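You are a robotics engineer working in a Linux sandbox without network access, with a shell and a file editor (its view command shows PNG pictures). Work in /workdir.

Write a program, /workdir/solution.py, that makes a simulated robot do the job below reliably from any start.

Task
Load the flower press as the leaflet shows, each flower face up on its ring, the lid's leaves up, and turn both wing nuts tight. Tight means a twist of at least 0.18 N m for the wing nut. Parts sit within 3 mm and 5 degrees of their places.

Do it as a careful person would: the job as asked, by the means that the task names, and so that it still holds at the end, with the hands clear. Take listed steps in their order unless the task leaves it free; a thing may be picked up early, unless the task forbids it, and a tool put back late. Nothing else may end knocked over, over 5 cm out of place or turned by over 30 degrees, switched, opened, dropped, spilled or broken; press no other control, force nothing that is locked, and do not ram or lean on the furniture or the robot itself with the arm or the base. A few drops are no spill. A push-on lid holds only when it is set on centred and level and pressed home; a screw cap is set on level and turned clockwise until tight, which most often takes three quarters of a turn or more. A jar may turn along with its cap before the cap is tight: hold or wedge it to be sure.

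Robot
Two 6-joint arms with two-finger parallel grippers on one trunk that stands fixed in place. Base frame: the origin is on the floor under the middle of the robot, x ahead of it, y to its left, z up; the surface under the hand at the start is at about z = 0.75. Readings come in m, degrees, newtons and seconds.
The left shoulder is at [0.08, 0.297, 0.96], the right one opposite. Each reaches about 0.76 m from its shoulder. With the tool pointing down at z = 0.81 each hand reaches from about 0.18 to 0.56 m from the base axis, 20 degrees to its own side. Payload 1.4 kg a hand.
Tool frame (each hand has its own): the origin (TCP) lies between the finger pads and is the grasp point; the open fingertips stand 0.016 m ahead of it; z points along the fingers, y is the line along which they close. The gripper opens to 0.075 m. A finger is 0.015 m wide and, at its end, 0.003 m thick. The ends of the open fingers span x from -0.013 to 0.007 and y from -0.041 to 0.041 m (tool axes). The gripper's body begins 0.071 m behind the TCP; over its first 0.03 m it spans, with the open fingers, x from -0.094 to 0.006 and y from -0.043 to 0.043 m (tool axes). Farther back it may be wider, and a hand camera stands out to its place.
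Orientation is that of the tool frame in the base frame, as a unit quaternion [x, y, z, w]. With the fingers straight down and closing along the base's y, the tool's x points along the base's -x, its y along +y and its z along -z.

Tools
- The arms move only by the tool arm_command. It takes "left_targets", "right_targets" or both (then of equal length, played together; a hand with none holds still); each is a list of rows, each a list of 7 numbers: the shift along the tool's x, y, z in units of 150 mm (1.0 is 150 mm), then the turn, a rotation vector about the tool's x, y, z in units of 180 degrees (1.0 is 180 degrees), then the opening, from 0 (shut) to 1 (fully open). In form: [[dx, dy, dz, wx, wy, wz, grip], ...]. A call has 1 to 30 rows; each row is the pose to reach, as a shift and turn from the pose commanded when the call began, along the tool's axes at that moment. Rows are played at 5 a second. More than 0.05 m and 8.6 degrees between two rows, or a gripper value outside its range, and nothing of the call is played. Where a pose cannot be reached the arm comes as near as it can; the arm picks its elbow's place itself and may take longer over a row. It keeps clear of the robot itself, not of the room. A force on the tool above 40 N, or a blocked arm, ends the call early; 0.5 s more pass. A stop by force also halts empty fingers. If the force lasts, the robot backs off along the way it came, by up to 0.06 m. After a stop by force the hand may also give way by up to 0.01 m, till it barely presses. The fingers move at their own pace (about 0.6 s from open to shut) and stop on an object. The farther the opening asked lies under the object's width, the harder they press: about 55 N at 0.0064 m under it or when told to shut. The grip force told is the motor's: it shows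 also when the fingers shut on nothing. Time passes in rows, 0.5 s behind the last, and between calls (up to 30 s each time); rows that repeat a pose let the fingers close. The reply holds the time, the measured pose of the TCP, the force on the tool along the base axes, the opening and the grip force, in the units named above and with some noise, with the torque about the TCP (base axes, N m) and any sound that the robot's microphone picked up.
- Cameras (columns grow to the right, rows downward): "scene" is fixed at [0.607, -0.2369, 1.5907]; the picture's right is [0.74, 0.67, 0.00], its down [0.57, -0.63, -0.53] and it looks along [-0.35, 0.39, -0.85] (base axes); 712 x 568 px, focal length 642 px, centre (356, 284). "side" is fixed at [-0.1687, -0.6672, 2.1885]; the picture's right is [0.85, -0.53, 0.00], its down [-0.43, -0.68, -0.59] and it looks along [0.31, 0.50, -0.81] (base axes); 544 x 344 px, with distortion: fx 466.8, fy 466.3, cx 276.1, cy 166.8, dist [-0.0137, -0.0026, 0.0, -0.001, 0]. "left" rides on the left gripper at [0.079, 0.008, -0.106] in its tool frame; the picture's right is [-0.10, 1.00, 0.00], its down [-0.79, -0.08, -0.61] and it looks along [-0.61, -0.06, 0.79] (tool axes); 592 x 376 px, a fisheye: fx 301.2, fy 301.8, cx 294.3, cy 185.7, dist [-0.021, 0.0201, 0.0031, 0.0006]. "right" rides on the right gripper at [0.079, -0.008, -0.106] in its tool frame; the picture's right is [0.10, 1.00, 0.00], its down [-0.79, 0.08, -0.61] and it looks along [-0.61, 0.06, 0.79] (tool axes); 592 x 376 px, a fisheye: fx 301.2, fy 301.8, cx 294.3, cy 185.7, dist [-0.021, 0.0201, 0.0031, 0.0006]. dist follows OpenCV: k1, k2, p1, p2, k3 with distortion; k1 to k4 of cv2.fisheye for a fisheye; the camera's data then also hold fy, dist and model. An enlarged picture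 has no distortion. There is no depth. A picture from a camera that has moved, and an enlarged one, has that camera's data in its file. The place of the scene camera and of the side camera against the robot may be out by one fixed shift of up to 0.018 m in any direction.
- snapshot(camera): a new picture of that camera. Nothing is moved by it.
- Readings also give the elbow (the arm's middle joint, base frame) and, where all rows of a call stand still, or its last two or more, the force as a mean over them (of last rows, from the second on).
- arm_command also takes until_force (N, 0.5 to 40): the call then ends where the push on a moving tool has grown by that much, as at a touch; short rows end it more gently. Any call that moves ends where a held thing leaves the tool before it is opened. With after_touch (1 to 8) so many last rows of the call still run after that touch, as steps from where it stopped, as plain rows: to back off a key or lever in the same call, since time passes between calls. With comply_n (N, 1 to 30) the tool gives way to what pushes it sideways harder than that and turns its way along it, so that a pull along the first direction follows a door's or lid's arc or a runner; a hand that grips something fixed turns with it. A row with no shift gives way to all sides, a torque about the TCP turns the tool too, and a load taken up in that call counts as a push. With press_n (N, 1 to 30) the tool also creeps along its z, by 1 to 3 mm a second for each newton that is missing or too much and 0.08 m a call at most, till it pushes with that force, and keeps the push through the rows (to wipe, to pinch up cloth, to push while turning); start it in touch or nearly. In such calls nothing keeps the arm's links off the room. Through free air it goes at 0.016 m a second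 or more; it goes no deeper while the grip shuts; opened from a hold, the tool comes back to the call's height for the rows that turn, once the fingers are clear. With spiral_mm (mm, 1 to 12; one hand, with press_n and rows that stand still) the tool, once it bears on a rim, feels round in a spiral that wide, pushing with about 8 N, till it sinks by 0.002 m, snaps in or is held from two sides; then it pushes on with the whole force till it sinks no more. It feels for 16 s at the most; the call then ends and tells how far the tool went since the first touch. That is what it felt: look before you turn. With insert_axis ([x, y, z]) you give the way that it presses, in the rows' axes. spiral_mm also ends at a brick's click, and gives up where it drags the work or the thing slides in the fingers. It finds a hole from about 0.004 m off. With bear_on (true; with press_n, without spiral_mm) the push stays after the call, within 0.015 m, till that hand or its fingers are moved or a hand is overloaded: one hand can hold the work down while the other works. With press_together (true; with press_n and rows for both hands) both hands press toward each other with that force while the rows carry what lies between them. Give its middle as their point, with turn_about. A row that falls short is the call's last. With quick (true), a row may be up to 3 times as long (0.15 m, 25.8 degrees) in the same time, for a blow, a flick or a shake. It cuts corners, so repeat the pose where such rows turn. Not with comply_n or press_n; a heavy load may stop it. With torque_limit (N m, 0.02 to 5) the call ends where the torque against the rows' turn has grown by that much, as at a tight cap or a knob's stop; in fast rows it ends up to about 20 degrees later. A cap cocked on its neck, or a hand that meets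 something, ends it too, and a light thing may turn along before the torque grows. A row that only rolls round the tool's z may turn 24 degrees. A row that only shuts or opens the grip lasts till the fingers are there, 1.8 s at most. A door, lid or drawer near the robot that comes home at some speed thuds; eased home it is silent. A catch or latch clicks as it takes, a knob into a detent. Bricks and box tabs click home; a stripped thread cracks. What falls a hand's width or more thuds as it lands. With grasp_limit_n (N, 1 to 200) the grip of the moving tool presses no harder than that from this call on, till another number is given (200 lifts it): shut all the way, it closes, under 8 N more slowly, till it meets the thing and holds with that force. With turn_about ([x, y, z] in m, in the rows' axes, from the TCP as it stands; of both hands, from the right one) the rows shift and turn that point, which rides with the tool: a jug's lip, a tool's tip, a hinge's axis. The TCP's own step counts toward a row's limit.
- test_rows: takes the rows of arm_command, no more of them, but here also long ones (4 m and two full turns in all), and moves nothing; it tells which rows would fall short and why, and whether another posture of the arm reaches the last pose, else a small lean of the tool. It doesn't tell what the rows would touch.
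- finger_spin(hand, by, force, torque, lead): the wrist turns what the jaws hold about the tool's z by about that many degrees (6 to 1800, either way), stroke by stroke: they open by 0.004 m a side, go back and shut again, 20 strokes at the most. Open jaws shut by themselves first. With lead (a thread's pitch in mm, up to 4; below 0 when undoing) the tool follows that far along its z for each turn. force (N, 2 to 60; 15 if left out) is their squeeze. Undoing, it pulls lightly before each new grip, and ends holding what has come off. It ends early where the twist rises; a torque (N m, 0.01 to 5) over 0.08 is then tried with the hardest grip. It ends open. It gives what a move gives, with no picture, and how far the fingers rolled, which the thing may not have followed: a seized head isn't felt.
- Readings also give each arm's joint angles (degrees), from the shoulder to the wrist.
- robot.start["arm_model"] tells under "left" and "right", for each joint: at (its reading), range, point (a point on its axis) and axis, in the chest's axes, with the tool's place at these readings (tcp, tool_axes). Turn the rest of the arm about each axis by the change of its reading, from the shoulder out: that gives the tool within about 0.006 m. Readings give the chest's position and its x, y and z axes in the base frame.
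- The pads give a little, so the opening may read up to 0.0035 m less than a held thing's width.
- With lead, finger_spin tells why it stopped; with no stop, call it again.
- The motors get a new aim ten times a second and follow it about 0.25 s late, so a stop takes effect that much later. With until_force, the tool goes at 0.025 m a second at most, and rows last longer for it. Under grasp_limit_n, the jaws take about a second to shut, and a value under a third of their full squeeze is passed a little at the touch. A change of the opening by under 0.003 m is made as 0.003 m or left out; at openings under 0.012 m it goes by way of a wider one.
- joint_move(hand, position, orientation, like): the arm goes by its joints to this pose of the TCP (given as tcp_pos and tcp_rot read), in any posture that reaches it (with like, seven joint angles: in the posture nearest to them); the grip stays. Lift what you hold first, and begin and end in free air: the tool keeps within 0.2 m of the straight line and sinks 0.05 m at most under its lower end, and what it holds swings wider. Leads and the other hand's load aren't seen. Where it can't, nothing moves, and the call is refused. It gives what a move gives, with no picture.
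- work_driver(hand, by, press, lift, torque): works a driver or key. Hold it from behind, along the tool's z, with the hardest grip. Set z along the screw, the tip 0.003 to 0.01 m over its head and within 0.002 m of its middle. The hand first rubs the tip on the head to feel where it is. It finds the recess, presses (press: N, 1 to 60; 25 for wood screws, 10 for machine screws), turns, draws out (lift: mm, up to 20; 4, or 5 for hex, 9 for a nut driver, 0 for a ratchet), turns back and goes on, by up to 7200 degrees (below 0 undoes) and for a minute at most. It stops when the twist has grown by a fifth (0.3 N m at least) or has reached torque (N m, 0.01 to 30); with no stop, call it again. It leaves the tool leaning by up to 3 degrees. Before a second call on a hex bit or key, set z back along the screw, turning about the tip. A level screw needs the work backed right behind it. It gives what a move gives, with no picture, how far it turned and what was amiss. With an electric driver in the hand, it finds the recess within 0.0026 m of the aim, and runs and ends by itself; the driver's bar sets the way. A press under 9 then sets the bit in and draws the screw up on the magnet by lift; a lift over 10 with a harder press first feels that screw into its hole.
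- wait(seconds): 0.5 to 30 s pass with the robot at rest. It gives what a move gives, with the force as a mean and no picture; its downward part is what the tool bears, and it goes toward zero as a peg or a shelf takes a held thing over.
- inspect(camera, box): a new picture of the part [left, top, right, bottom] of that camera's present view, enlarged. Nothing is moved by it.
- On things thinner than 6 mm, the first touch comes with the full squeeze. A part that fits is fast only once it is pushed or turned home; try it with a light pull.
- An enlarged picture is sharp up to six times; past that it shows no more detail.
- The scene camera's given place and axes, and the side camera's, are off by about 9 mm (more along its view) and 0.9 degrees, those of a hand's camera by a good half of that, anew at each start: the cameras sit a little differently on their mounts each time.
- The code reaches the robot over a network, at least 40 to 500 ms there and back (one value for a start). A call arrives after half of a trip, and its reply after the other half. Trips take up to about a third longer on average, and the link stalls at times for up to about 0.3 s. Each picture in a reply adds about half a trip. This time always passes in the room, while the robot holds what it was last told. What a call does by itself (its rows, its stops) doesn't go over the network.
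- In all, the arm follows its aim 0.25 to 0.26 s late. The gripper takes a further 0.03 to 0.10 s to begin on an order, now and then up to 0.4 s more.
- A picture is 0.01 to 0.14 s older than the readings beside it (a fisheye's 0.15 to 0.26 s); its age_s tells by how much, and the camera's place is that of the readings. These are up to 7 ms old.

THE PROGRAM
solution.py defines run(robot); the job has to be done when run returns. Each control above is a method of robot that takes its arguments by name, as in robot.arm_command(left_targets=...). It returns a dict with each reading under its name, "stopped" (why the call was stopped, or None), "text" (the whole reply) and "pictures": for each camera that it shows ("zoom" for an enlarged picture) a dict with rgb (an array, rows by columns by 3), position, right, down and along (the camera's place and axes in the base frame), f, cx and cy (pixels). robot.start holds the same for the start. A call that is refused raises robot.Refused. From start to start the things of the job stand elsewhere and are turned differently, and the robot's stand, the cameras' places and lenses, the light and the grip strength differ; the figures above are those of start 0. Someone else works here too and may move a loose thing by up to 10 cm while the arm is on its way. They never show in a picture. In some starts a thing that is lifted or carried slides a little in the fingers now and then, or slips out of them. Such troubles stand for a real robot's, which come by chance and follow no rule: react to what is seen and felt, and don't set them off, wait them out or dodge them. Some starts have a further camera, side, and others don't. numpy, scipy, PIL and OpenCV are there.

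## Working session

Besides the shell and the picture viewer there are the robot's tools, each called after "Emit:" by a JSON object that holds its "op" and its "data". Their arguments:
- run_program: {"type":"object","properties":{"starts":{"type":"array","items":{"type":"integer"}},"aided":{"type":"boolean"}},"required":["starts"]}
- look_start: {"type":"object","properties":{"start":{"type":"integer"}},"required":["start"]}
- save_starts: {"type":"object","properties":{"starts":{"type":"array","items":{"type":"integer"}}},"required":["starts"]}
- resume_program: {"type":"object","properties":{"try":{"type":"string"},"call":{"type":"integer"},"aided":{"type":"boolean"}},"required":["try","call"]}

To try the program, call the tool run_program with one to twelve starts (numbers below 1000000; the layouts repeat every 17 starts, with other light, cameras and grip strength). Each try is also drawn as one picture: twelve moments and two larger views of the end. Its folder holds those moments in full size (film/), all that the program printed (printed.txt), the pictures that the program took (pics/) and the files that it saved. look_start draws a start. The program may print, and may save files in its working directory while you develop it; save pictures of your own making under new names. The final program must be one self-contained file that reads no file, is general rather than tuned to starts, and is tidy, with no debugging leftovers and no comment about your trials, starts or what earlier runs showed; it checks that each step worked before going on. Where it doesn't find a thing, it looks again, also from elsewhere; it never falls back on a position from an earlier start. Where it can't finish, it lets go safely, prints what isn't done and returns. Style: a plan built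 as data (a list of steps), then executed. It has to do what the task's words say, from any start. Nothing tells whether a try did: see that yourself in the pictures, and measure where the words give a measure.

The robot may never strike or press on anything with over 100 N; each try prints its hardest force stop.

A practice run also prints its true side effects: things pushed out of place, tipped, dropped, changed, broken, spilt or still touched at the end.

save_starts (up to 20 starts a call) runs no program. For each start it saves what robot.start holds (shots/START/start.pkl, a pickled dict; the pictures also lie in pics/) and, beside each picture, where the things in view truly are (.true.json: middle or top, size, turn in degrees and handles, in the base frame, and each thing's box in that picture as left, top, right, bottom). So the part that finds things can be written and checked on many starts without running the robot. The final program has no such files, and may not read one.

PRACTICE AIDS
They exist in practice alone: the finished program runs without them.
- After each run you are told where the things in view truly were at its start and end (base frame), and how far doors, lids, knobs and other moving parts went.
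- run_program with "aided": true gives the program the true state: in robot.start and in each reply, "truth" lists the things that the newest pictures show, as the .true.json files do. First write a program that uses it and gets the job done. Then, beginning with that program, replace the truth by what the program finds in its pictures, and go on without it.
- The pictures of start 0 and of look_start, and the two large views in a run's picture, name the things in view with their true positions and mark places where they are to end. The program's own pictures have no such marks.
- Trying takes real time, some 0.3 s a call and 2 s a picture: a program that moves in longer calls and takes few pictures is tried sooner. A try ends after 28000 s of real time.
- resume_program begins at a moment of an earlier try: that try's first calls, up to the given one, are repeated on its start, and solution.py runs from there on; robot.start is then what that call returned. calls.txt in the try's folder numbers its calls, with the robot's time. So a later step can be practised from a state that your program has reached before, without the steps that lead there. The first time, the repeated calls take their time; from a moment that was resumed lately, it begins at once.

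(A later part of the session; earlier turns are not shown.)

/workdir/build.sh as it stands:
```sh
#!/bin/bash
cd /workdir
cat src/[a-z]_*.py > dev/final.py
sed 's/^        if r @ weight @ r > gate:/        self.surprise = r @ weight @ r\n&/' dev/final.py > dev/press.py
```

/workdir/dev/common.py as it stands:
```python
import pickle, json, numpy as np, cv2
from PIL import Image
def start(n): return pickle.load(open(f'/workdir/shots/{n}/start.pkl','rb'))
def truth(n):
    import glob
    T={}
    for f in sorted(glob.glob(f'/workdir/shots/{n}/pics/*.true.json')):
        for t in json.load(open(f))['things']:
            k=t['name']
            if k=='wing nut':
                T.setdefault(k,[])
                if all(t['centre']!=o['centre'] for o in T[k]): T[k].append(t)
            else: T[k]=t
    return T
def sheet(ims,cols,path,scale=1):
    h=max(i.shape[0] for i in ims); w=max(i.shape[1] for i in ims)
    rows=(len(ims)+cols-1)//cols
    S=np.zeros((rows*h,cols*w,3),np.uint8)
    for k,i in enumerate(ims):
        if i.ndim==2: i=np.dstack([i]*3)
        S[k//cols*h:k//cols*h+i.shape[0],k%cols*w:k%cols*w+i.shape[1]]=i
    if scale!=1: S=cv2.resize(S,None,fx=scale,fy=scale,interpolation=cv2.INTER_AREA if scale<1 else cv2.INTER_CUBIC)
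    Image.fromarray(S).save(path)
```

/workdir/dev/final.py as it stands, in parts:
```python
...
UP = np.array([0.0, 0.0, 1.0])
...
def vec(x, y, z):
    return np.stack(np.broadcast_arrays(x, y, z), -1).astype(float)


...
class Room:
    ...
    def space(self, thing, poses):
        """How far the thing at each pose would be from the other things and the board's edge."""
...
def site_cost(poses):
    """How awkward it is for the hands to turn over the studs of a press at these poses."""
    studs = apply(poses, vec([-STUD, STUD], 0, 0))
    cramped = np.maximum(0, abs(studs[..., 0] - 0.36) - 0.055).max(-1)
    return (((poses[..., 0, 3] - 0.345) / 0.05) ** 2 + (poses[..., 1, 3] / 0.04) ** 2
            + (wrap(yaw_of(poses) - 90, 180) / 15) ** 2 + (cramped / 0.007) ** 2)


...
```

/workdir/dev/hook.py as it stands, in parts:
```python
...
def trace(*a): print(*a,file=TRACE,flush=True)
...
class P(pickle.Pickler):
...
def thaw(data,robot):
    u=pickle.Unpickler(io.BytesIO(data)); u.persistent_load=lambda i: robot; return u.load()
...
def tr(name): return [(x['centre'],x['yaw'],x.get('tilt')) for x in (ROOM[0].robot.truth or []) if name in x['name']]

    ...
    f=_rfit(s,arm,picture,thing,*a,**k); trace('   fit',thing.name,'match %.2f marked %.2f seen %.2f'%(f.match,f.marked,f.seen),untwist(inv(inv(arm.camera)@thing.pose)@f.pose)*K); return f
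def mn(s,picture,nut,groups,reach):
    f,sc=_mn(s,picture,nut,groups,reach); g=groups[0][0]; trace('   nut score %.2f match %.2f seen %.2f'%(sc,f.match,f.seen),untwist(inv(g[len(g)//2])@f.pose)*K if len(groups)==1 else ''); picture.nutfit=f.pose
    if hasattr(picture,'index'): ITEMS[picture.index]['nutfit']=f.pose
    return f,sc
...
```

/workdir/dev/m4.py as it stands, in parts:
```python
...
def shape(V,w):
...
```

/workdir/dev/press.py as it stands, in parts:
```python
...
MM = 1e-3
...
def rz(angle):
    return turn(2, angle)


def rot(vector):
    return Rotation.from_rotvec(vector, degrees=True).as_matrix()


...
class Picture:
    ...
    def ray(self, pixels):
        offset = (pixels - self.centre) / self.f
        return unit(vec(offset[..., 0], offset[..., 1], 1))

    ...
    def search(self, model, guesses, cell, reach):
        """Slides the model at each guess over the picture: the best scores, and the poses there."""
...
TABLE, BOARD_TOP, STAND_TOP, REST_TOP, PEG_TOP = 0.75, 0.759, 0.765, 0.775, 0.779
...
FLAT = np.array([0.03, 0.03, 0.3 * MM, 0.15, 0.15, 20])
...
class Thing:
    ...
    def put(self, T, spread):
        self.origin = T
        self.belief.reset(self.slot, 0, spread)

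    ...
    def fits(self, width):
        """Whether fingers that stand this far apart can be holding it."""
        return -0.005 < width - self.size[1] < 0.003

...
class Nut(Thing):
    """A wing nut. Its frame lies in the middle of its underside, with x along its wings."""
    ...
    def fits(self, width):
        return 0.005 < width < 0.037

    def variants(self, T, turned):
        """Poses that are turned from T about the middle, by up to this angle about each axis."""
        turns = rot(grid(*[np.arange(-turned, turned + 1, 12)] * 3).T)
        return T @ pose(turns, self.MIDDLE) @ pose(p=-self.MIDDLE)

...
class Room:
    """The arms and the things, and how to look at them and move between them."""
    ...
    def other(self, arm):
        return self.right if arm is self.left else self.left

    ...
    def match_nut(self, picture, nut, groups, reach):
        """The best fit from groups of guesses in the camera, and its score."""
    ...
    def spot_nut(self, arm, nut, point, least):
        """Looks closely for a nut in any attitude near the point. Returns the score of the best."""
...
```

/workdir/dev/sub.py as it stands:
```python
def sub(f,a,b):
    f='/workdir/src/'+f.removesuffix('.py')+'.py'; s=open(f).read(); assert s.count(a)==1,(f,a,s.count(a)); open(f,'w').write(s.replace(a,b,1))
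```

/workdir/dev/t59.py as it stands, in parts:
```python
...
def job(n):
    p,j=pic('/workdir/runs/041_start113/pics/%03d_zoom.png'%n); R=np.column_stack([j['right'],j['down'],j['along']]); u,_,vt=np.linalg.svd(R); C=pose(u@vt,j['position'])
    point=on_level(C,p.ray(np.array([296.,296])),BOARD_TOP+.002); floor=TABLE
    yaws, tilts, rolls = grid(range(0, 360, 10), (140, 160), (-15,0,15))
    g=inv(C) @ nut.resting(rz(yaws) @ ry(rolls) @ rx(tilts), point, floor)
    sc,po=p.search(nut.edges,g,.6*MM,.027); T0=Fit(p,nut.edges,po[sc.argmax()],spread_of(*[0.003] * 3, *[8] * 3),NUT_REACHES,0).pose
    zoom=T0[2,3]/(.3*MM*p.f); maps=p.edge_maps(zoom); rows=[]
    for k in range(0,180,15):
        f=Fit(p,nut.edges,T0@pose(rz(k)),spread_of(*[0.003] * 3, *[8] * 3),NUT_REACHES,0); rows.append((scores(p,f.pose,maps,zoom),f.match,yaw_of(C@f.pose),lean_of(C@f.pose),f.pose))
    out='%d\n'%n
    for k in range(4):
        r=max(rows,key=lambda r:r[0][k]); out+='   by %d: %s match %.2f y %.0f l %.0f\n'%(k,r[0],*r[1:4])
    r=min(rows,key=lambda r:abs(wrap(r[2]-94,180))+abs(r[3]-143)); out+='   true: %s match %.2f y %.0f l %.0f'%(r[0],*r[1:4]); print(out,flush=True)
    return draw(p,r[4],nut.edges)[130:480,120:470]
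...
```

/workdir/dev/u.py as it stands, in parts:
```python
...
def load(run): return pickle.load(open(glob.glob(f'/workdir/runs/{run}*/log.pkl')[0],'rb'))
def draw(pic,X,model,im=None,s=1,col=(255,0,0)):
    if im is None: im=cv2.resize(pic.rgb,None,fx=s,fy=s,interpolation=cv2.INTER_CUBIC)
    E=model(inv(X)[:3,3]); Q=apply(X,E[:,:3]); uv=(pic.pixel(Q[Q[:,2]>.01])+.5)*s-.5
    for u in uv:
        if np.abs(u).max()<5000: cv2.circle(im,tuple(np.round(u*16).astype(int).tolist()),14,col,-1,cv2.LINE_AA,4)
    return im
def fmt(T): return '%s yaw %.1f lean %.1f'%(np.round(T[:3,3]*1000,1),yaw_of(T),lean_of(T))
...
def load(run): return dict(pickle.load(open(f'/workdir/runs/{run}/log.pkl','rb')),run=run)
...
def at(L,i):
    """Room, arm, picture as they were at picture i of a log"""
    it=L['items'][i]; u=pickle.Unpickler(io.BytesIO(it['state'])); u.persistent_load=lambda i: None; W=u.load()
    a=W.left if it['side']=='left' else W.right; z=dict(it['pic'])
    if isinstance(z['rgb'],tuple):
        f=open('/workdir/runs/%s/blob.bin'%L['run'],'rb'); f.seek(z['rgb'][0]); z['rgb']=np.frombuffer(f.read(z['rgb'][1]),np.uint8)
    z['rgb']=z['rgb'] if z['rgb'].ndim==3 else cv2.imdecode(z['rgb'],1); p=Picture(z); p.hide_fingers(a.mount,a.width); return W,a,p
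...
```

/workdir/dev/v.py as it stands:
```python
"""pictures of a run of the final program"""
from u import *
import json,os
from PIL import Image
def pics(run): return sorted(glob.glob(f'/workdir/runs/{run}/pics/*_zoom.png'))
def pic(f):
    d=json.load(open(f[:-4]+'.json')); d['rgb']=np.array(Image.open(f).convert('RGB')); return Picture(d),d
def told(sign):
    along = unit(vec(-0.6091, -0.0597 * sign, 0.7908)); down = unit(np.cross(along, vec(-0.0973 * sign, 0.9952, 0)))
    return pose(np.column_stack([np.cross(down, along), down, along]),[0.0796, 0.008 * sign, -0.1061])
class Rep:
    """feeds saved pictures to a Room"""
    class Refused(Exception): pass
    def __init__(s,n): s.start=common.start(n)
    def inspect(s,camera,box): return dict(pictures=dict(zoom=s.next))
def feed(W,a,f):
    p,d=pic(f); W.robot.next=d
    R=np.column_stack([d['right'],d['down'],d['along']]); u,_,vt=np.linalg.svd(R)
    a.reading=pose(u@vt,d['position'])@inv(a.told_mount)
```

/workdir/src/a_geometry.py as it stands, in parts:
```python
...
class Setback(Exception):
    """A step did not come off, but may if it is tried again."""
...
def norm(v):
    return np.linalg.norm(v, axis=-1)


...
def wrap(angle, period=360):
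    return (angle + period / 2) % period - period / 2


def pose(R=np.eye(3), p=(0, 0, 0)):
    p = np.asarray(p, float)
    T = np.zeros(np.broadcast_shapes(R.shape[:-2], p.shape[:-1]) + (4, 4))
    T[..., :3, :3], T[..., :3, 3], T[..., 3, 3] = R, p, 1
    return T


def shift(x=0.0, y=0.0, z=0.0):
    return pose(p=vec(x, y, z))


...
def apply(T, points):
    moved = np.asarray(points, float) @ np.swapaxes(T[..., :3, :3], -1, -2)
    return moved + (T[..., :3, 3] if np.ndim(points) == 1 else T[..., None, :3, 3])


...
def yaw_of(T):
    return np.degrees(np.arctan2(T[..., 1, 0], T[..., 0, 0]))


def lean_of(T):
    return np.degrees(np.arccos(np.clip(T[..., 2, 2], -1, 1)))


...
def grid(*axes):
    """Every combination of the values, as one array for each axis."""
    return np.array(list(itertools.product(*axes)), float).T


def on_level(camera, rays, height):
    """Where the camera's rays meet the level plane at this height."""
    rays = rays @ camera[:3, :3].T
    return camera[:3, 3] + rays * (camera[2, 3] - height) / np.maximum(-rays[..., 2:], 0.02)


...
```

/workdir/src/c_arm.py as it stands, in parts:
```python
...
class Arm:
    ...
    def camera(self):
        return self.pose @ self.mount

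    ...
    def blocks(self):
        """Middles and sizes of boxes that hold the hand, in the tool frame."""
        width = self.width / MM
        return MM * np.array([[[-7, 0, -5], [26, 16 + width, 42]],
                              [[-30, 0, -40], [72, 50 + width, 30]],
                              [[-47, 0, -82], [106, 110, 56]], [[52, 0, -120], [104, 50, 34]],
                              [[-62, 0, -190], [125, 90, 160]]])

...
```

View /workdir/v/a.png

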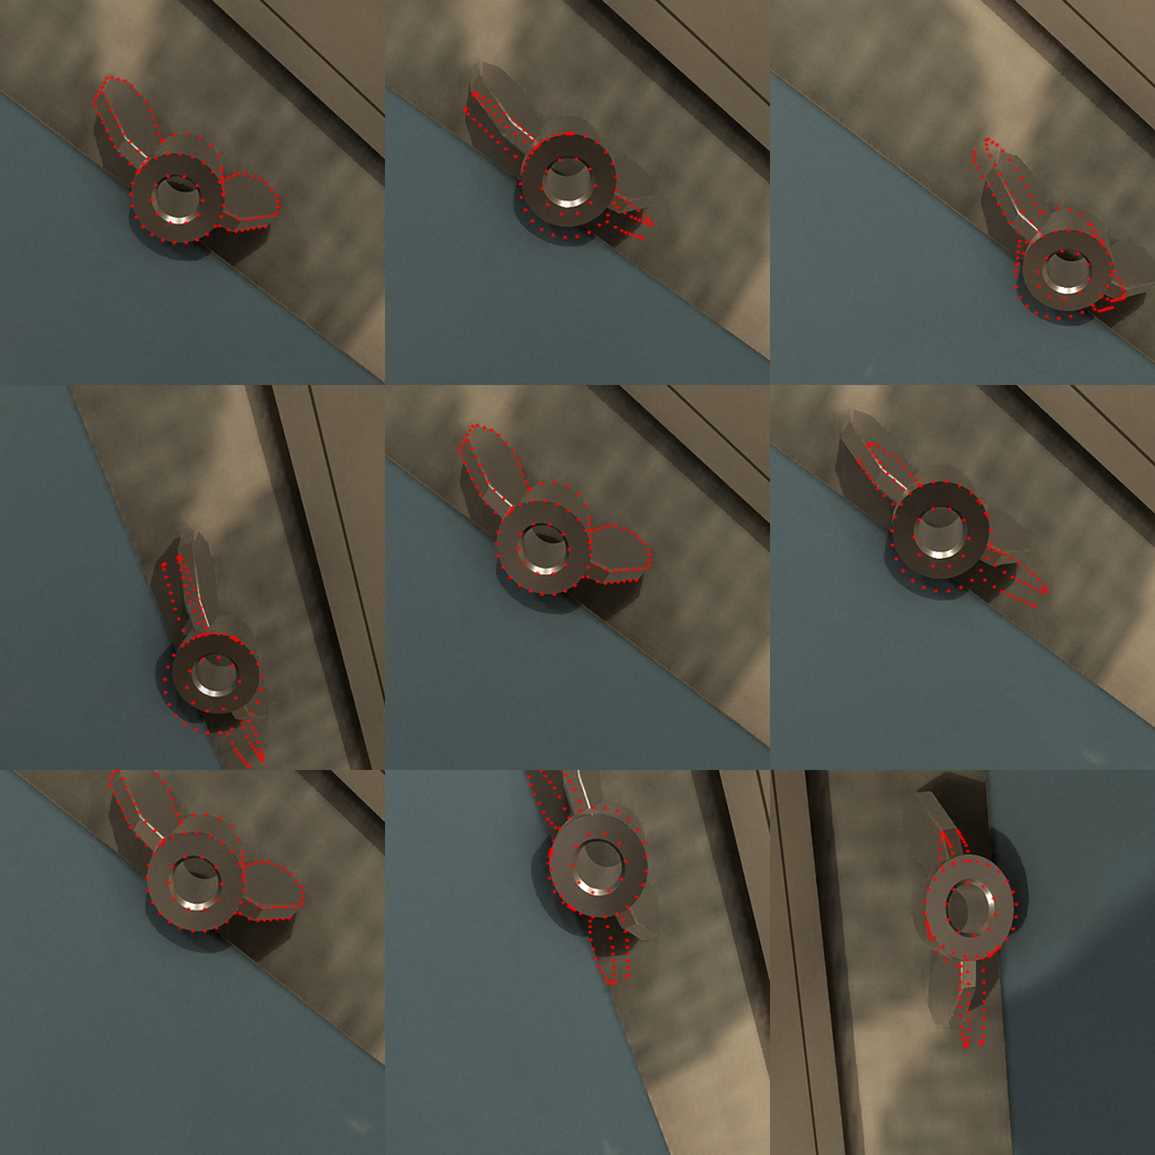

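```bash
cd /workdir/dev; cat > t60.py <<'E'
from u import *
import hook,re,os
rows=[]
for d in sorted(glob.glob('/workdir/runs/040_*')+glob.glob('/workdir/runs/038_*')):
    run=os.path.basename(d); L=load(run); tr=open(d+'/trace.txt').read().split('\npic '); blocks={int(b.split()[0]):b for b in tr[1:]}
    for i,it in enumerate(L['items']):
        if 'nutfit' not in it or it['tag']=='see_on_stud': continue
        m=re.findall(r'nut score ([\d.]+) match ([\d.]+)',blocks.get(i,''))
        if not m: continue
        u=pickle.Unpickler(io.BytesIO(it['state'])); u.persistent_load=lambda i: None; W=u.load(); a=W.left if it['side']=='left' else W.right
        T=a.camera@it['nutfit']; mid=apply(T,Nut.MIDDLE)
        t=sorted([(norm((mid-x['centre'])[:2]),x['yaw'],x.get('tilt')) for x in it['truth'] or [] if 'nut' in x['name']])
        kind='none' if not t or t[0][0]>.02 else 'right' if abs(wrap(yaw_of(T)-t[0][1],180))<14 and abs(lean_of(T)-t[0][2])<14 else 'wrong'
        rows.append((kind,it['tag'],float(m[-1][0]),float(m[-1][1]),run,i))
for kind in ('right','wrong','none'):
  for tag in ('spot_nut','other'):
    A=np.array([r[2:4] for r in rows if r[0]==kind and (r[1]==tag or tag=='other' and r[1]!='spot_nut')])
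    if len(A): print(kind,tag,len(A),'score',np.percentile(A[:,0],[0,5,50,95,100]),'match',np.percentile(A[:,1],[0,5,50,95,100]))
print([r[1:] for r in rows if r[0]!='right' and r[3]>.58])
print([r[1:] for r in rows if r[0]=='right' and r[2]<.5])
E
python t60.py; rm -f trace.txt blob.bin
```

```text
right spot_nut 112 score [0.31 0.58 0.69 0.76 0.81] match [0.31 0.61 0.76 0.89 0.93]
right other 228 score [0.18 0.47 0.64 0.77 0.84] match [0.34 0.61 0.85 0.94 0.97]
wrong spot_nut 10 score [0.28 0.28 0.46 0.54 0.56] match [0.2  0.2  0.42 0.56 0.56]
wrong other 2 score [0.25 0.26 0.32 0.38 0.39] match [0.27 0.27 0.32 0.36 0.36]
none spot_nut 106 score [0.09 0.17 0.28 0.4  0.44] match [0.   0.09 0.35 0.53 0.59]
[('spot_nut', 0.44, 0.59, '040_start100', 74)]
[('see_load', 0.46, 0.73, '038_start80', 48), ('confirm', 0.45, 0.55, '038_start80', 53), ('see_load', 0.42, 0.58, '038_start80', 54), ('spot_nut', 0.31, 0.31, '040_start100', 24), ('see_load', 0.31, 0.42, '040_start91', 48), ('see_load', 0.35, 0.53, '040_start91', 51), ('see_load', 0.42, 0.43, '040_start92', 53), ('see_load', 0.48, 0.54, '040_start94', 49), ('confirm', 0.25, 0.36, '040_start96', 48), ('spot_nut', 0.47, 0.76, '040_start96', 49), ('spot_nut', 0.46, 0.43, '040_start96', 104), ('confirm', 0.37, 0.34, '040_start96', 114), ('spot_nut', 0.49, 0.79, '040_start96', 115), ('confirm', 0.45, 0.62, '040_start96', 117), ('see_load', 0.35, 0.5, '040_start96', 121), ('confirm', 0.18, 0.6, '040_start96', 123), ('see_load', 0.49, 0.7, '040_start97', 44), ('confirm', 0.48, 0.46, '040_start97', 46), ('confirm', 0.42, 0.66, '040_start97', 54), ('see_load', 0.49, 0.78, '040_start98', 47)]
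```

```bash
cd /workdir && python - <<'E'
import sys; sys.path.insert(0,'dev')
from sub import sub
sub('g_sight','''0.3 * MM, 0.4 * MM)[0][0]
                  if fit.seen > 0.4 else 0 for fit in fits]''','''0.3 * MM, 0.4 * MM)[0][0]
                  + max(0, fit.match - 0.55) / 2 if fit.seen > 0.4 else 0 for fit in fits]''')
sub('g_sight','''            again = self.match_nut(picture, nut, [(nut.variants(fit.pose, 24), 6)], 0.006)
''','''            groups = [(nut.variants(fit.pose, 24, 24), 6)] + [
                (nut.variants(spun, 24, 0), 1) for spun in fit.pose @ pose(rz(range(30, 151, 12)))]
            again = self.match_nut(picture, nut, groups, 0.006)
''')
sub('d_things','''    def variants(self, T, turned):
        """Poses that are turned from T about the middle, by up to this angle about each axis."""
        turns = rot(grid(*[np.arange(-turned, turned + 1, 12)] * 3).T)
''','''    def variants(self, T, tipped, spun):
        """Poses that are tipped from T, and spun about the bore, by up to these angles."""
        turns = rot(grid(*[np.arange(-most, most + 1, 12) for most in (tipped, tipped, spun)]).T)
''')
sub('h_hands','''            fit, score = self.match_nut(picture, thing, [(thing.variants(guess, turned), 4)], 0.008)
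''','''            guesses = thing.variants(guess, turned, turned)
            fit, score = self.match_nut(picture, thing, [(guesses, 4)], 0.008)
''')
sub('g_sight','''        if not thing.known:
            raise Setback(f"the {thing.name} is nowhere''','''        if not thing.known:
            self.blanks = []
            raise Setback(f"the {thing.name} is nowhere''')
E
./build.sh; python dev/lint.py; cd dev; cat > t61.py <<'E'
from v import *
import sys,multiprocessing as mp
cv2.setNumThreads(1)
W=Room(Rep(113)); nut=W.nuts[0]; a=W.left
def job(n):
    f='/workdir/runs/041_start113/pics/%03d_zoom.png'%n; feed(W,a,f); p,j=pic(f); W.board.put(shift(.42,.017,BOARD_TOP),FLAT)
    point=on_level(a.camera,p.ray(np.array([296.,296])),BOARD_TOP+.002); fits=[]
    mn=Room.match_nut
    def spy(s,*x): r=mn(s,*x); fits.append(r); return r
    Room.match_nut=spy; t0=time.time(); C=a.camera; score=W.spot_nut(a,nut,point,9); Room.match_nut=mn
    fit=max(fits,key=lambda r:r[1])[0]
    print(n,['%.2f'%r[1] for r in fits],'match %.2f'%fit.match,fmt(C@fit.pose),'%.0fs'%(time.time()-t0),flush=True)
    return draw(p,fit.pose,nut.edges)[130:480,120:470]
with mp.Pool(2) as P: ims=P.map(job,[27,30,224,227,433,436,597,599,605],1)
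sheet(ims,3,'/workdir/v/a.png',1.1)
E
OMP_NUM_THREADS=1 python t61.py
```

```text
unused def run
2168 lines
27 ['0.46', '0.46'] match 0.46 [589.9  56.9 767.4] yaw 23.7 lean 149.7 8s
30 ['0.46', '0.49'] match 0.50 [589.7  60.  766.2] yaw 84.2 lean 169.3 10s
224 ['0.44', '0.45'] match 0.52 [588.8  59.2 778.3] yaw -99.9 lean 172.9 8s
227 ['0.49', '0.46'] match 0.55 [581.6  64.9 784. ] yaw 83.2 lean 160.7 7s
433 ['0.48', '0.48'] match 0.45 [590.3  58.9 767.5] yaw 26.9 lean 149.9 8s
436 ['0.45', '0.52'] match 0.42 [590.5  59.9 765. ] yaw 46.4 lean 149.5 7s
599 ['0.51', '0.52'] match 0.50 [586.1  57.2 764.6] yaw 92.4 lean 158.5 7s
597 ['0.43', '0.47'] match 0.48 [589.3  57.5 766.2] yaw 34.0 lean 150.8 8s
605 ['0.40', '0.60'] match 0.60 [602.8  42.  765.8] yaw 85.5 lean 165.4 7s
```

View /workdir/v/a.png

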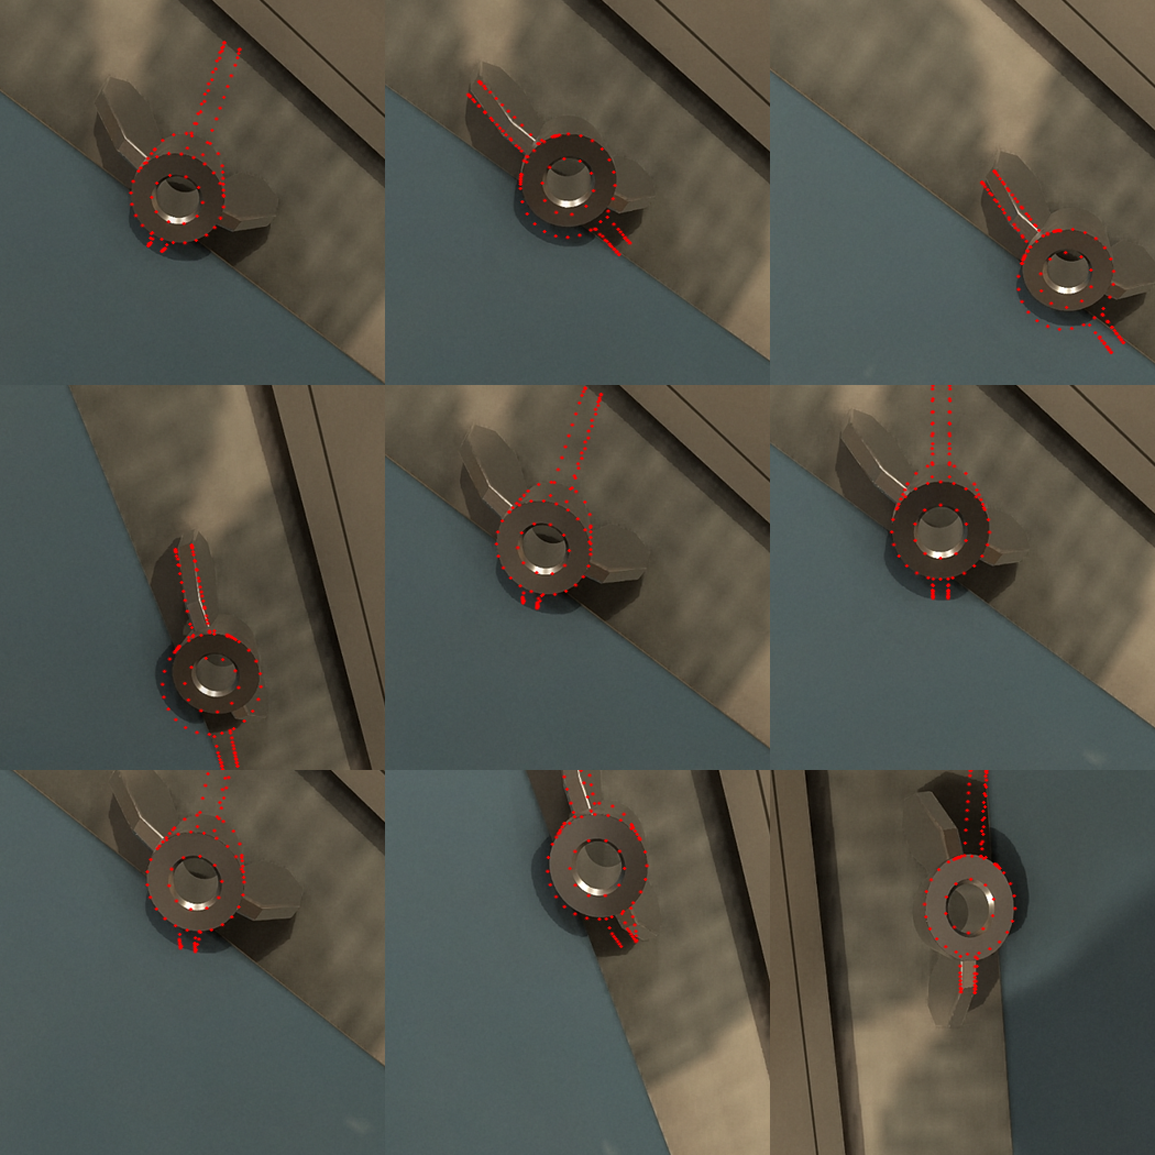

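```bash
cd /workdir && python - <<'E'
import sys; sys.path.insert(0,'dev')
from sub import sub
sub('b_edges','''    def search(self, model, guesses, cell, reach):
        """Slides the model at each guess over the picture: the best scores, and the poses there."""
''','''    def search(self, model, guesses, cell, reach, wary=True):
        """Slides the model at each guess over the picture: the best scores, and the poses there.

        A wary search gives less weight to edges that run alike, which any long line would match.
        """
''')
sub('b_edges','''            weights = 1 / (((normals @ normals.T) ** 8).mean(1) + 0.03)
''','''            weights = 1 / (((normals @ normals.T) ** 8).mean(1) + 0.03) if wary else None
''')
sub('g_sight','''    def match_nut(self, picture, nut, groups, reach):''','''    def match_nut(self, picture, nut, groups, reach, wary=True):''')
sub('g_sight','''picture.search(nut.edges, guesses, 0.6 * MM, reach)''','''picture.search(nut.edges, guesses, 0.6 * MM, reach, wary)''')
sub('g_sight','''            groups = [(nut.variants(fit.pose, 24, 24), 6)] + [
                (nut.variants(spun, 24, 0), 1) for spun in fit.pose @ pose(rz(range(30, 151, 12)))]
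            again = self.match_nut(picture, nut, groups, 0.006)
''','''            spins = fit.pose @ pose(rz(range(0, 180, 12)))
            guesses = np.concatenate([nut.variants(T, 36, 0) for T in spins])
            again = self.match_nut(picture, nut, [(guesses, 12)], 0.008, wary=False)
''')
E
sed -i 's/def mn(s,picture,nut,groups,reach):/def mn(s,picture,nut,groups,reach,**k):/; s/_mn(s,picture,nut,groups,reach);/_mn(s,picture,nut,groups,reach,**k);/' dev/hook.py; sed -i 's/def spy(s,\*x): r=mn(s,\*x)/def spy(s,*x,**k): r=mn(s,*x,**k)/' dev/t61.py
./build.sh; python dev/lint.py; cd dev; OMP_NUM_THREADS=1 python t61.py
```

```text
unused def run
2171 lines
30 ['0.46', '0.63'] match 0.80 [590.5  59.8 764.7] yaw 97.4 lean 150.3 7s
27 ['0.46', '0.46'] match 0.50 [589.9  56.8 766.7] yaw -119.8 lean 150.3 8s
224 ['0.44', '0.48'] match 0.57 [588.3  60.3 782.1] yaw -85.3 lean 177.8 7s
227 ['0.49', '0.46'] match 0.55 [581.6  64.9 784. ] yaw 83.2 lean 160.7 7s
433 ['0.48', '0.59'] match 0.79 [590.3  58.8 767.1] yaw -82.4 lean 150.3 8s
436 ['0.45', '0.62'] match 0.78 [590.4  59.9 765.1] yaw -82.7 lean 150.3 8s
597 ['0.43', '0.47'] match 0.49 [588.5  57.6 769.7] yaw -94.1 lean 169.3 7s
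599 ['0.51', '0.54'] match 0.43 [586.3  57.  764. ] yaw 92.6 lean 161.1 7s
605 ['0.40', '0.64'] match 0.64 [602.8  42.  765.7] yaw 85.5 lean 165.5 7s
```

View /workdir/v/a.png

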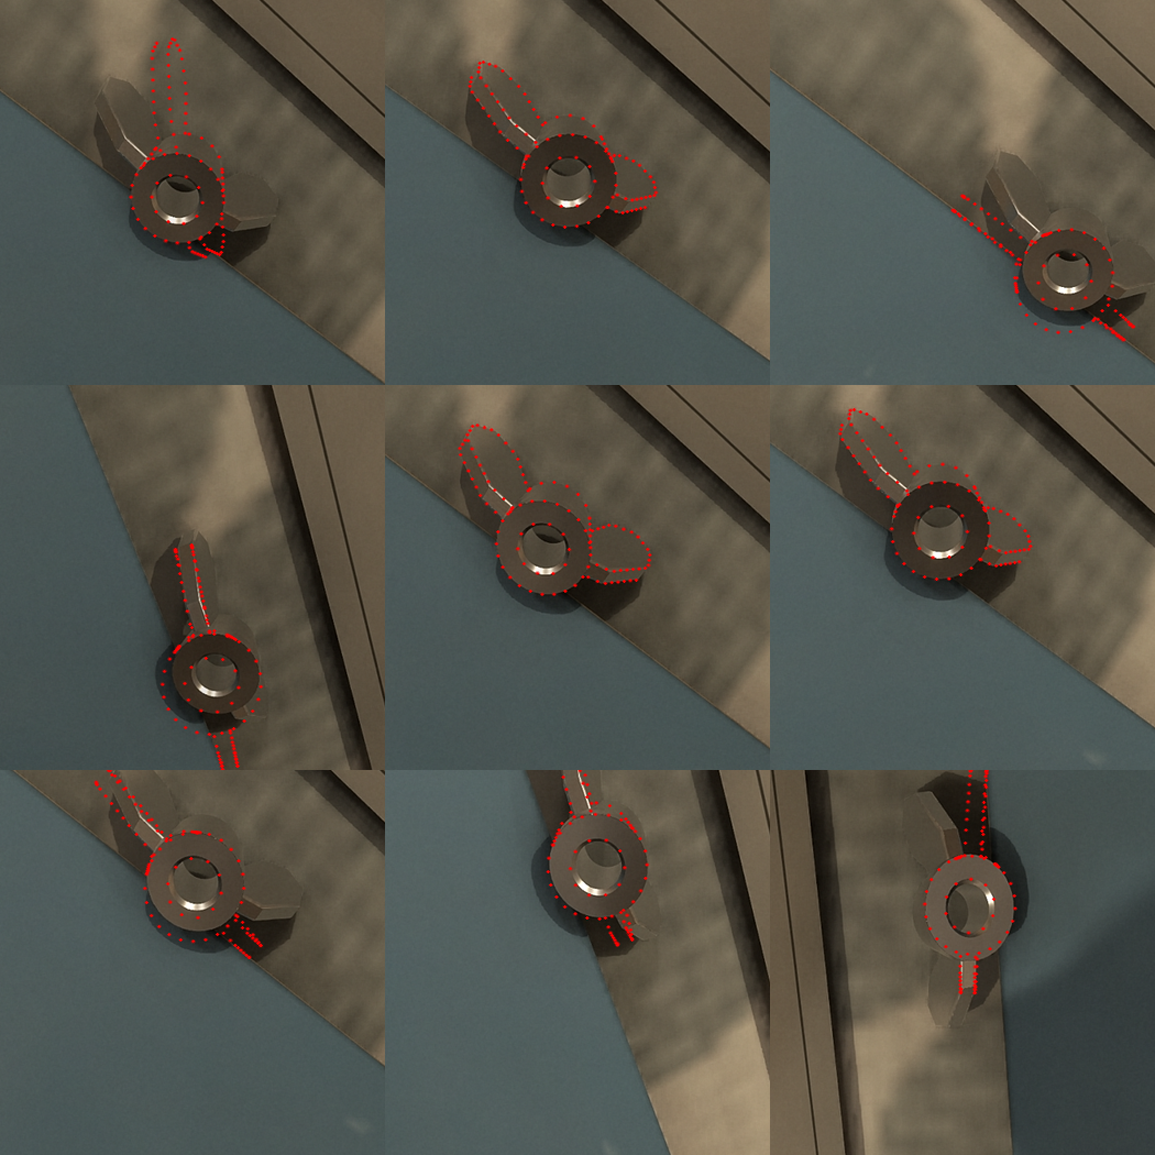

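```bash
cd /workdir && python - <<'E'
import sys; sys.path.insert(0,'dev')
from sub import sub
sub('g_sight','''            spins = fit.pose @ pose(rz(range(0, 180, 12)))
            guesses = np.concatenate([nut.variants(T, 36, 0) for T in spins])
            again = self.match_nut(picture, nut, [(guesses, 12)], 0.008, wary=False)
''','''            spins = fit.pose @ pose(rz(range(0, 180, 10)))
            tipped = np.concatenate([nut.variants(T, 36) for T in spins])
            again = max(self.match_nut(picture, nut, [(spins, len(spins))], MM),
                        self.match_nut(picture, nut, [(tipped, 12)], 0.008, wary=False),
                        key=lambda found: found[1])
''')
sub('g_sight','''            again = max(self.match_nut(picture, nut, [(spins, len(spins))], MM),
                        self.match_nut(picture, nut, [(tipped, 12)], 0.008, wary=False),
                        key=lambda found: found[1])
            fit, score = max((fit, score), again, key=lambda found: found[1])
''','''            fit, score = max((fit, score), self.match_nut(picture, nut, [(spins, len(spins))], MM),
                             self.match_nut(picture, nut, [(tipped, 12)], 0.008, wary=False),
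                             key=lambda found: found[1])
''')
sub('d_things','def variants(self, T, tipped, spun):','def variants(self, T, tipped, spun=0):')
E
./build.sh; python dev/lint.py; cd dev; OMP_NUM_THREADS=1 python t61.py; cat > t62.py <<'E'
from u import *
import hook,multiprocessing as mp
cv2.setNumThreads(1); C={}
def job(x):
    run,i=x; run='040_start%d'%run
    if run not in C: C[run]=load(run)
    L=C[run]; it=L['items'][i]; W,a,p=at(L,i); h,w=p.rgb.shape[:2]; point=on_level(a.camera,p.ray(np.array([w/2,h/2])),BOARD_TOP+.002)
    a.picture=lambda *k: p; nut=W.nuts[0]
    for n in W.nuts: n.origin=None
    s=W.spot_nut(a,nut,point,0); t=sorted([(norm((point-x['centre'])[:2]),x['centre'],x['yaw'],x.get('tilt')) for x in it['truth'] or [] if 'nut' in x['name']])
    print(run,i,'%.2f'%s,fmt(nut.pose),t[0][1:] if t and t[0][0]<.04 else 'none',flush=True)
with mp.Pool(2) as P: P.map(job,[(100,i) for i in (7,12,18,28,42,86)]+[(96,i) for i in (47,49,103,104,112,113,115,116)],1)
E
OMP_NUM_THREADS=1 python t62.py; rm -f trace.txt blob.bin
```

```text
unused def run
2172 lines
27 ['0.46', '0.64', '0.64'] match 0.81 [589.9  56.8 766.9] yaw -82.5 lean 150.1 9s
30 ['0.46', '0.63', '0.63'] match 0.80 [590.5  59.8 764.7] yaw 97.4 lean 150.3 9s
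227 ['0.49', '0.50', '0.46'] match 0.38 [581.9  64.4 783.3] yaw 73.3 lean 158.2 9s
224 ['0.44', '0.60', '0.49'] match 0.76 [590.3  57.3 769.4] yaw -82.6 lean 150.1 9s
436 ['0.45', '0.47', '0.49'] match 0.38 [589.1  61.7 771.1] yaw -105.3 lean 138.9 8s
433 ['0.48', '0.60', '0.60'] match 0.81 [590.3  58.8 767.1] yaw -82.4 lean 150.3 10s
597 ['0.43', '0.57', '0.57'] match 0.79 [589.3  57.5 766.8] yaw -82.6 lean 149.5 9s
599 ['0.51', '0.52', '0.54'] match 0.43 [586.3  57.  764. ] yaw 92.6 lean 161.1 9s
605 ['0.40', '0.49', '0.63'] match 0.64 [602.8  42.  765.6] yaw 85.5 lean 165.4 10s
040_start100 12 0.30 [ 272.4 -108.1  756.9] yaw -83.5 lean 90.0 none
040_start100 7 0.31 [ 275.5 -143.7  756.9] yaw -82.9 lean 89.2 none
040_start100 18 0.31 [ 278.3 -187.4  772.9] yaw -148.0 lean 140.8 none
040_start100 28 0.33 [269.5 -27.7 756.9] yaw -85.3 lean 89.8 none
040_start100 42 0.38 [607.3 545.7 768.8] yaw 151.9 lean 100.6 none
040_start100 86 0.38 [ 276.1 -141.5  772.5] yaw -131.0 lean 144.3 none
040_start96 49 0.57 [591.9  41.5 767.3] yaw -86.0 lean 147.3 ([0.597, 0.043, 0.759], 94.0, 148)
040_start96 103 0.58 [592.7  39.2 766.4] yaw 98.3 lean 140.9 ([0.598, 0.041, 0.759], 98.0, 142)
040_start96 104 0.56 [594.9  41.7 766.6] yaw -81.5 lean 141.5 ([0.598, 0.041, 0.759], 98.0, 142)
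040_start96 112 0.57 [592.6  39.1 766.3] yaw -81.8 lean 141.3 ([0.598, 0.041, 0.759], 98.0, 142)
040_start96 113 0.55 [593.3  41.  768.9] yaw 108.1 lean 159.6 ([0.598, 0.041, 0.759], 98.0, 142)
040_start96 115 0.61 [592.7  39.1 766.5] yaw -81.5 lean 141.8 ([0.598, 0.041, 0.759], 98.0, 142)
040_start96 47 0.42 [334.3 -14.4 819.2] yaw 10.2 lean 118.5 none
040_start96 116 0.53 [591.7  43.4 773.1] yaw 76.4 lean 147.4 ([0.598, 0.041, 0.759], 98.0, 142)
```

```bash
cd /workdir/dev && cat > t63.py <<'E'
from u import *
import hook,os
for d in sorted(glob.glob('/workdir/runs/040_*')+glob.glob('/workdir/runs/038_*')+glob.glob('/workdir/runs/037_*')):
    try: M=pickle.load(open(d+'/marks.pkl','rb')); W=hook.thaw(M[1][1],None)
    except Exception as e: continue
    room=W; base=W.base
    places = room.places(0.01) + UP * base.height
    sites = np.concatenate([pose(rz(yaw), places) for yaw in (-100, -90, -80)])
    sites = np.concatenate([[base.pose], sites[site_cost(sites) < 8]])
    sp=room.space(base, sites); cost = site_cost(sites) + (np.maximum(0, 0.04 - sp) / 0.012) ** 2
    i=cost.argmin(); print(os.path.basename(d),int(d.split('start')[1])%17,'now %.1f best %.1f'%(cost[0],cost[i]),fmt(sites[i]),'space %.0f'%(sp[i]*1000),len(sites))
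print(site_cost(pose(rz(100),vec(.28,.027,0))),site_cost(pose(rz(90),vec(.29,.0,0))),site_cost(pose(rz(90),vec(.3,.0,0))))
E
python t63.py; rm -f trace.txt blob.bin; cd ..; sed -n '/def survey/,/def locate/p' dev/final.py
```

```text
038_start73 5 now 924.0 best 3.1 [340.7  10.7 775. ] yaw -90.0 lean 0.0 space 19 668
038_start80 12 now 110.0 best 0.1 [355.3  -3.3 775. ] yaw -90.0 lean 0.0 space 37 761
038_start83 15 now 729.6 best 0.2 [338.6   2.4 774.9] yaw -90.0 lean 0.0 space 34 729
038_start84 16 now 229.8 best 2.4 [359.   40.7 774.9] yaw -90.0 lean 0.0 space 26 759
038_start85 0 now 206.0 best 5.3 [299.7  16.8 775. ] yaw -90.0 lean 0.0 space 17 701
038_start86 1 now 164.6 best 0.7 [361.  -28.6 775. ] yaw -90.0 lean 0.0 space 38 591
040_start100 15 now 726.0 best 0.2 [338.2   2.5 774.9] yaw -90.0 lean 0.0 space 35 737
040_start89 4 now 66.1 best 0.0 [348.9  -4.8 775. ] yaw -90.0 lean 0.0 space 41 667
040_start90 5 now 920.3 best 3.1 [341.3   9.9 775. ] yaw -90.0 lean 0.0 space 19 671
040_start91 6 now 7.4 best 3.3 [399.4 -33.7 775. ] yaw -90.0 lean 0.0 space 26 736
040_start92 7 now 649.6 best 0.0 [346.4  -0.4 775. ] yaw -90.0 lean 0.0 space 42 690
040_start93 8 now 261.3 best 3.0 [400.   47.9 775. ] yaw -90.0 lean 0.0 space 33 671
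040_start94 9 now 201.1 best 0.0 [348.6   4.6 775. ] yaw -90.0 lean 0.0 space 40 757
040_start95 10 now 2.9 best 0.8 [367.2  24.1 775. ] yaw -90.0 lean 0.0 space 34 681
040_start96 11 now 54.3 best 0.0 [341.4   3.4 775. ] yaw -90.0 lean 0.0 space 57 759
040_start97 12 now 108.9 best 0.1 [355.5  -3.4 774.9] yaw -90.0 lean 0.0 space 38 761
040_start98 13 now 71.1 best 5.4 [414.    3.6 775. ] yaw -90.0 lean 0.0 space 18 767
040_start99 14 now 89.9 best 1.9 [341.1   8.2 775. ] yaw -90.0 lean 0.0 space 24 654
33.26631842416664 5.801836734693881 1.3202040816326521
    def survey(self, arm):
        """Finds the board from its end on this arm's side, then looks along it."""
        for across, along, heading in self.end_views:
            self.view(arm, apply(self.board.pose, (across, along * arm.sign, 0)), 0.34,
                      heading * arm.sign)
            self.scan(arm)
            if self.oriented(arm):
                break
        else:
            self.forget()
            raise Setback(f"the {arm.side} hand does not find the board")
        for along, heading in ((0.22, 15), (0.03, -70)):
            self.view(arm, apply(self.board.pose, (0, along * arm.sign, 0)), 0.3,
                      heading * arm.sign)
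            self.scan(arm)

    def locate(self, thing):
```

```bash
cd /workdir/dev && cat > t64.py <<'E'
from u import *
import hook,os
for run in ('038_start85','040_start98'):
    M=pickle.load(open(f'/workdir/runs/{run}/marks.pkl','rb')); W=hook.thaw(M[1][1],None)
    for t in W.things: print(t.name,fmt(t.pose))
    for y in (-.02,0,.02,.04,.06,.08): print(y,[int(W.space(W.base,pose(rz(-90),vec(x,y,.775)))*1000) for x in (.28,.3,.32,.34,.36,.38,.4,.42)])
E
python t64.py; rm -f trace.txt blob.bin
```

```text
board [371.5 135.7 759. ] yaw -0.9 lean 0.0
lid [475.7 369.6 787. ] yaw -90.8 lean 0.0
green pad [380.8 371.2 780. ] yaw -90.8 lean 0.0
white pad [285.7 372.6 780.2] yaw -90.9 lean 0.0
base [292.9 160.3 775. ] yaw -16.1 lean 0.0
pink flower [ 462.9 -135.6  783. ] yaw 89.2 lean 0.0
yellow flower [ 313.1 -133.4  783. ] yaw 89.2 lean 0.0
purple flower [ 387.5 -134.5  783. ] yaw 89.2 lean 0.0
wing nut [505.8 194.4 767.8] yaw -67.5 lean 112.3
wing nut [459.3  49.8 767.9] yaw 67.3 lean 112.6
-0.02 [-16, -16, -16, -16, -16, -16, -15, -15]
0 [2, 3, 3, 2, -4, -4, 0, -1]
0.02 [22, 16, 8, 1, -3, -2, 0, -4]
0.04 [26, 18, 11, 7, 3, 5, 0, -3]
0.06 [28, 21, 17, 14, 14, 7, 0, -1]
0.08 [31, 27, 23, 22, 15, 8, 0, -4]
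board [414.  -16.4 759. ] yaw 0.1 lean 0.0
lid [514.4 219.5 787. ] yaw -90.0 lean 0.0
green pad [419.7 219.3 779.9] yaw -89.9 lean 0.0
white pad [324.7 219.  780.3] yaw -89.8 lean 0.0
base [469.6 -33.5 775.2] yaw -91.0 lean 0.1
pink flower [ 509.4 -286.3  783. ] yaw 90.2 lean 0.0
yellow flower [ 359.4 -286.4  783. ] yaw 90.2 lean 0.0
purple flower [ 433.4 -287.3  783. ] yaw 90.3 lean 0.0
wing nut [312.7 -33.3 767.8] yaw 86.2 lean 112.4
wing nut [214.8  64.9 762.7] yaw -120.3 lean 123.2
-0.02 [-1, -4, -4, -1, -2, 4, 12, 19]
0 [-1, -4, -4, -1, -2, 4, 12, 19]
0.02 [0, -1, -1, 0, -1, 4, 11, 11]
0.04 [-9, -8, -8, -9, -8, -8, -8, -8]
0.06 [-9, -24, -22, -19, -19, -14, -19, -26]
0.08 [-23, -26, -26, -26, -26, -26, -26, -26]
```

```bash
cd /workdir && python - <<'E'
import sys; sys.path.insert(0,'dev')
from sub import sub
sub('h_hands','''                    room = np.minimum(room, outside[..., :2].max(-1))
''','''                    level_axes = abs(other.pose[2, :3]) < 0.75
                    room = np.minimum(room, outside[..., level_axes].max(-1))
''')
E
./build.sh; cd dev; python t63.py; python t64.py | grep '\[-\?[0-9]*,'; rm -f trace.txt blob.bin
```

```text
038_start73 5 now 924.0 best 2.0 [390.3  22.4 775. ] yaw -90.0 lean 0.0 space 29 668
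038_start80 12 now 107.0 best 0.0 [345.3  -4.  775. ] yaw -90.0 lean 0.0 space 40 761
038_start83 15 now 729.6 best 0.2 [338.6   2.4 774.9] yaw -90.0 lean 0.0 space 36 729
038_start84 16 now 218.3 best 0.0 [342.8  -1.  774.9] yaw -90.0 lean 0.0 space 70 759
038_start85 0 now 206.0 best 0.8 [350.   36.1 775. ] yaw -90.0 lean 0.0 space 40 701
038_start86 1 now 164.6 best 0.7 [361.  -28.6 775. ] yaw -90.0 lean 0.0 space 38 591
040_start100 15 now 726.0 best 0.2 [338.2   2.5 774.9] yaw -90.0 lean 0.0 space 35 737
040_start89 4 now 66.1 best 0.0 [348.9  -4.8 775. ] yaw -90.0 lean 0.0 space 41 667
040_start90 5 now 920.3 best 1.9 [390.9  21.5 775. ] yaw -90.0 lean 0.0 space 29 671
040_start91 6 now 4.8 best 1.5 [359.5 -44.  775. ] yaw -90.0 lean 0.0 space 35 736
040_start92 7 now 647.3 best 0.0 [346.4  -0.4 775. ] yaw -90.0 lean 0.0 space 42 690
040_start93 8 now 261.3 best 2.1 [399.2  18.  775. ] yaw -80.0 lean 0.0 space 34 671
040_start94 9 now 201.1 best 0.0 [348.6   4.6 775. ] yaw -90.0 lean 0.0 space 40 757
040_start95 10 now 2.9 best 0.4 [347.2  23.8 775. ] yaw -90.0 lean 0.0 space 39 681
040_start96 11 now 54.3 best 0.0 [341.4   3.4 775. ] yaw -90.0 lean 0.0 space 57 759
040_start97 12 now 106.1 best 0.0 [345.6  -4.2 774.9] yaw -90.0 lean 0.0 space 42 761
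040_start98 13 now 71.1 best 1.6 [404.   -6.4 775. ] yaw -90.0 lean 0.0 space 34 767
040_start99 14 now 89.9 best 0.5 [350.7  18.5 775. ] yaw -90.0 lean 0.0 space 34 654
33.26631842416664 5.801836734693881 1.3202040816326521
-0.02 [-16, -16, -16, -16, -16, -16, -15, -15]
0 [2, 3, 3, 3, 3, 3, 4, 3]
0.02 [22, 22, 23, 23, 23, 23, 19, 3]
0.04 [42, 42, 43, 43, 43, 33, 17, 5]
0.06 [62, 62, 63, 63, 46, 33, 18, 3]
0.08 [70, 82, 74, 61, 48, 32, 19, 3]
-0.02 [2, -7, -7, -1, -3, 13, 30, 48]
0 [2, -7, -7, -1, -4, 13, 31, 31]
0.02 [2, -8, -8, -1, -3, 11, 11, 11]
0.04 [-9, -8, -8, -9, -8, -8, -8, -8]
0.06 [-9, -24, -22, -19, -19, -14, -19, -26]
0.08 [-23, -26, -26, -26, -26, -26, -26, -26]
```

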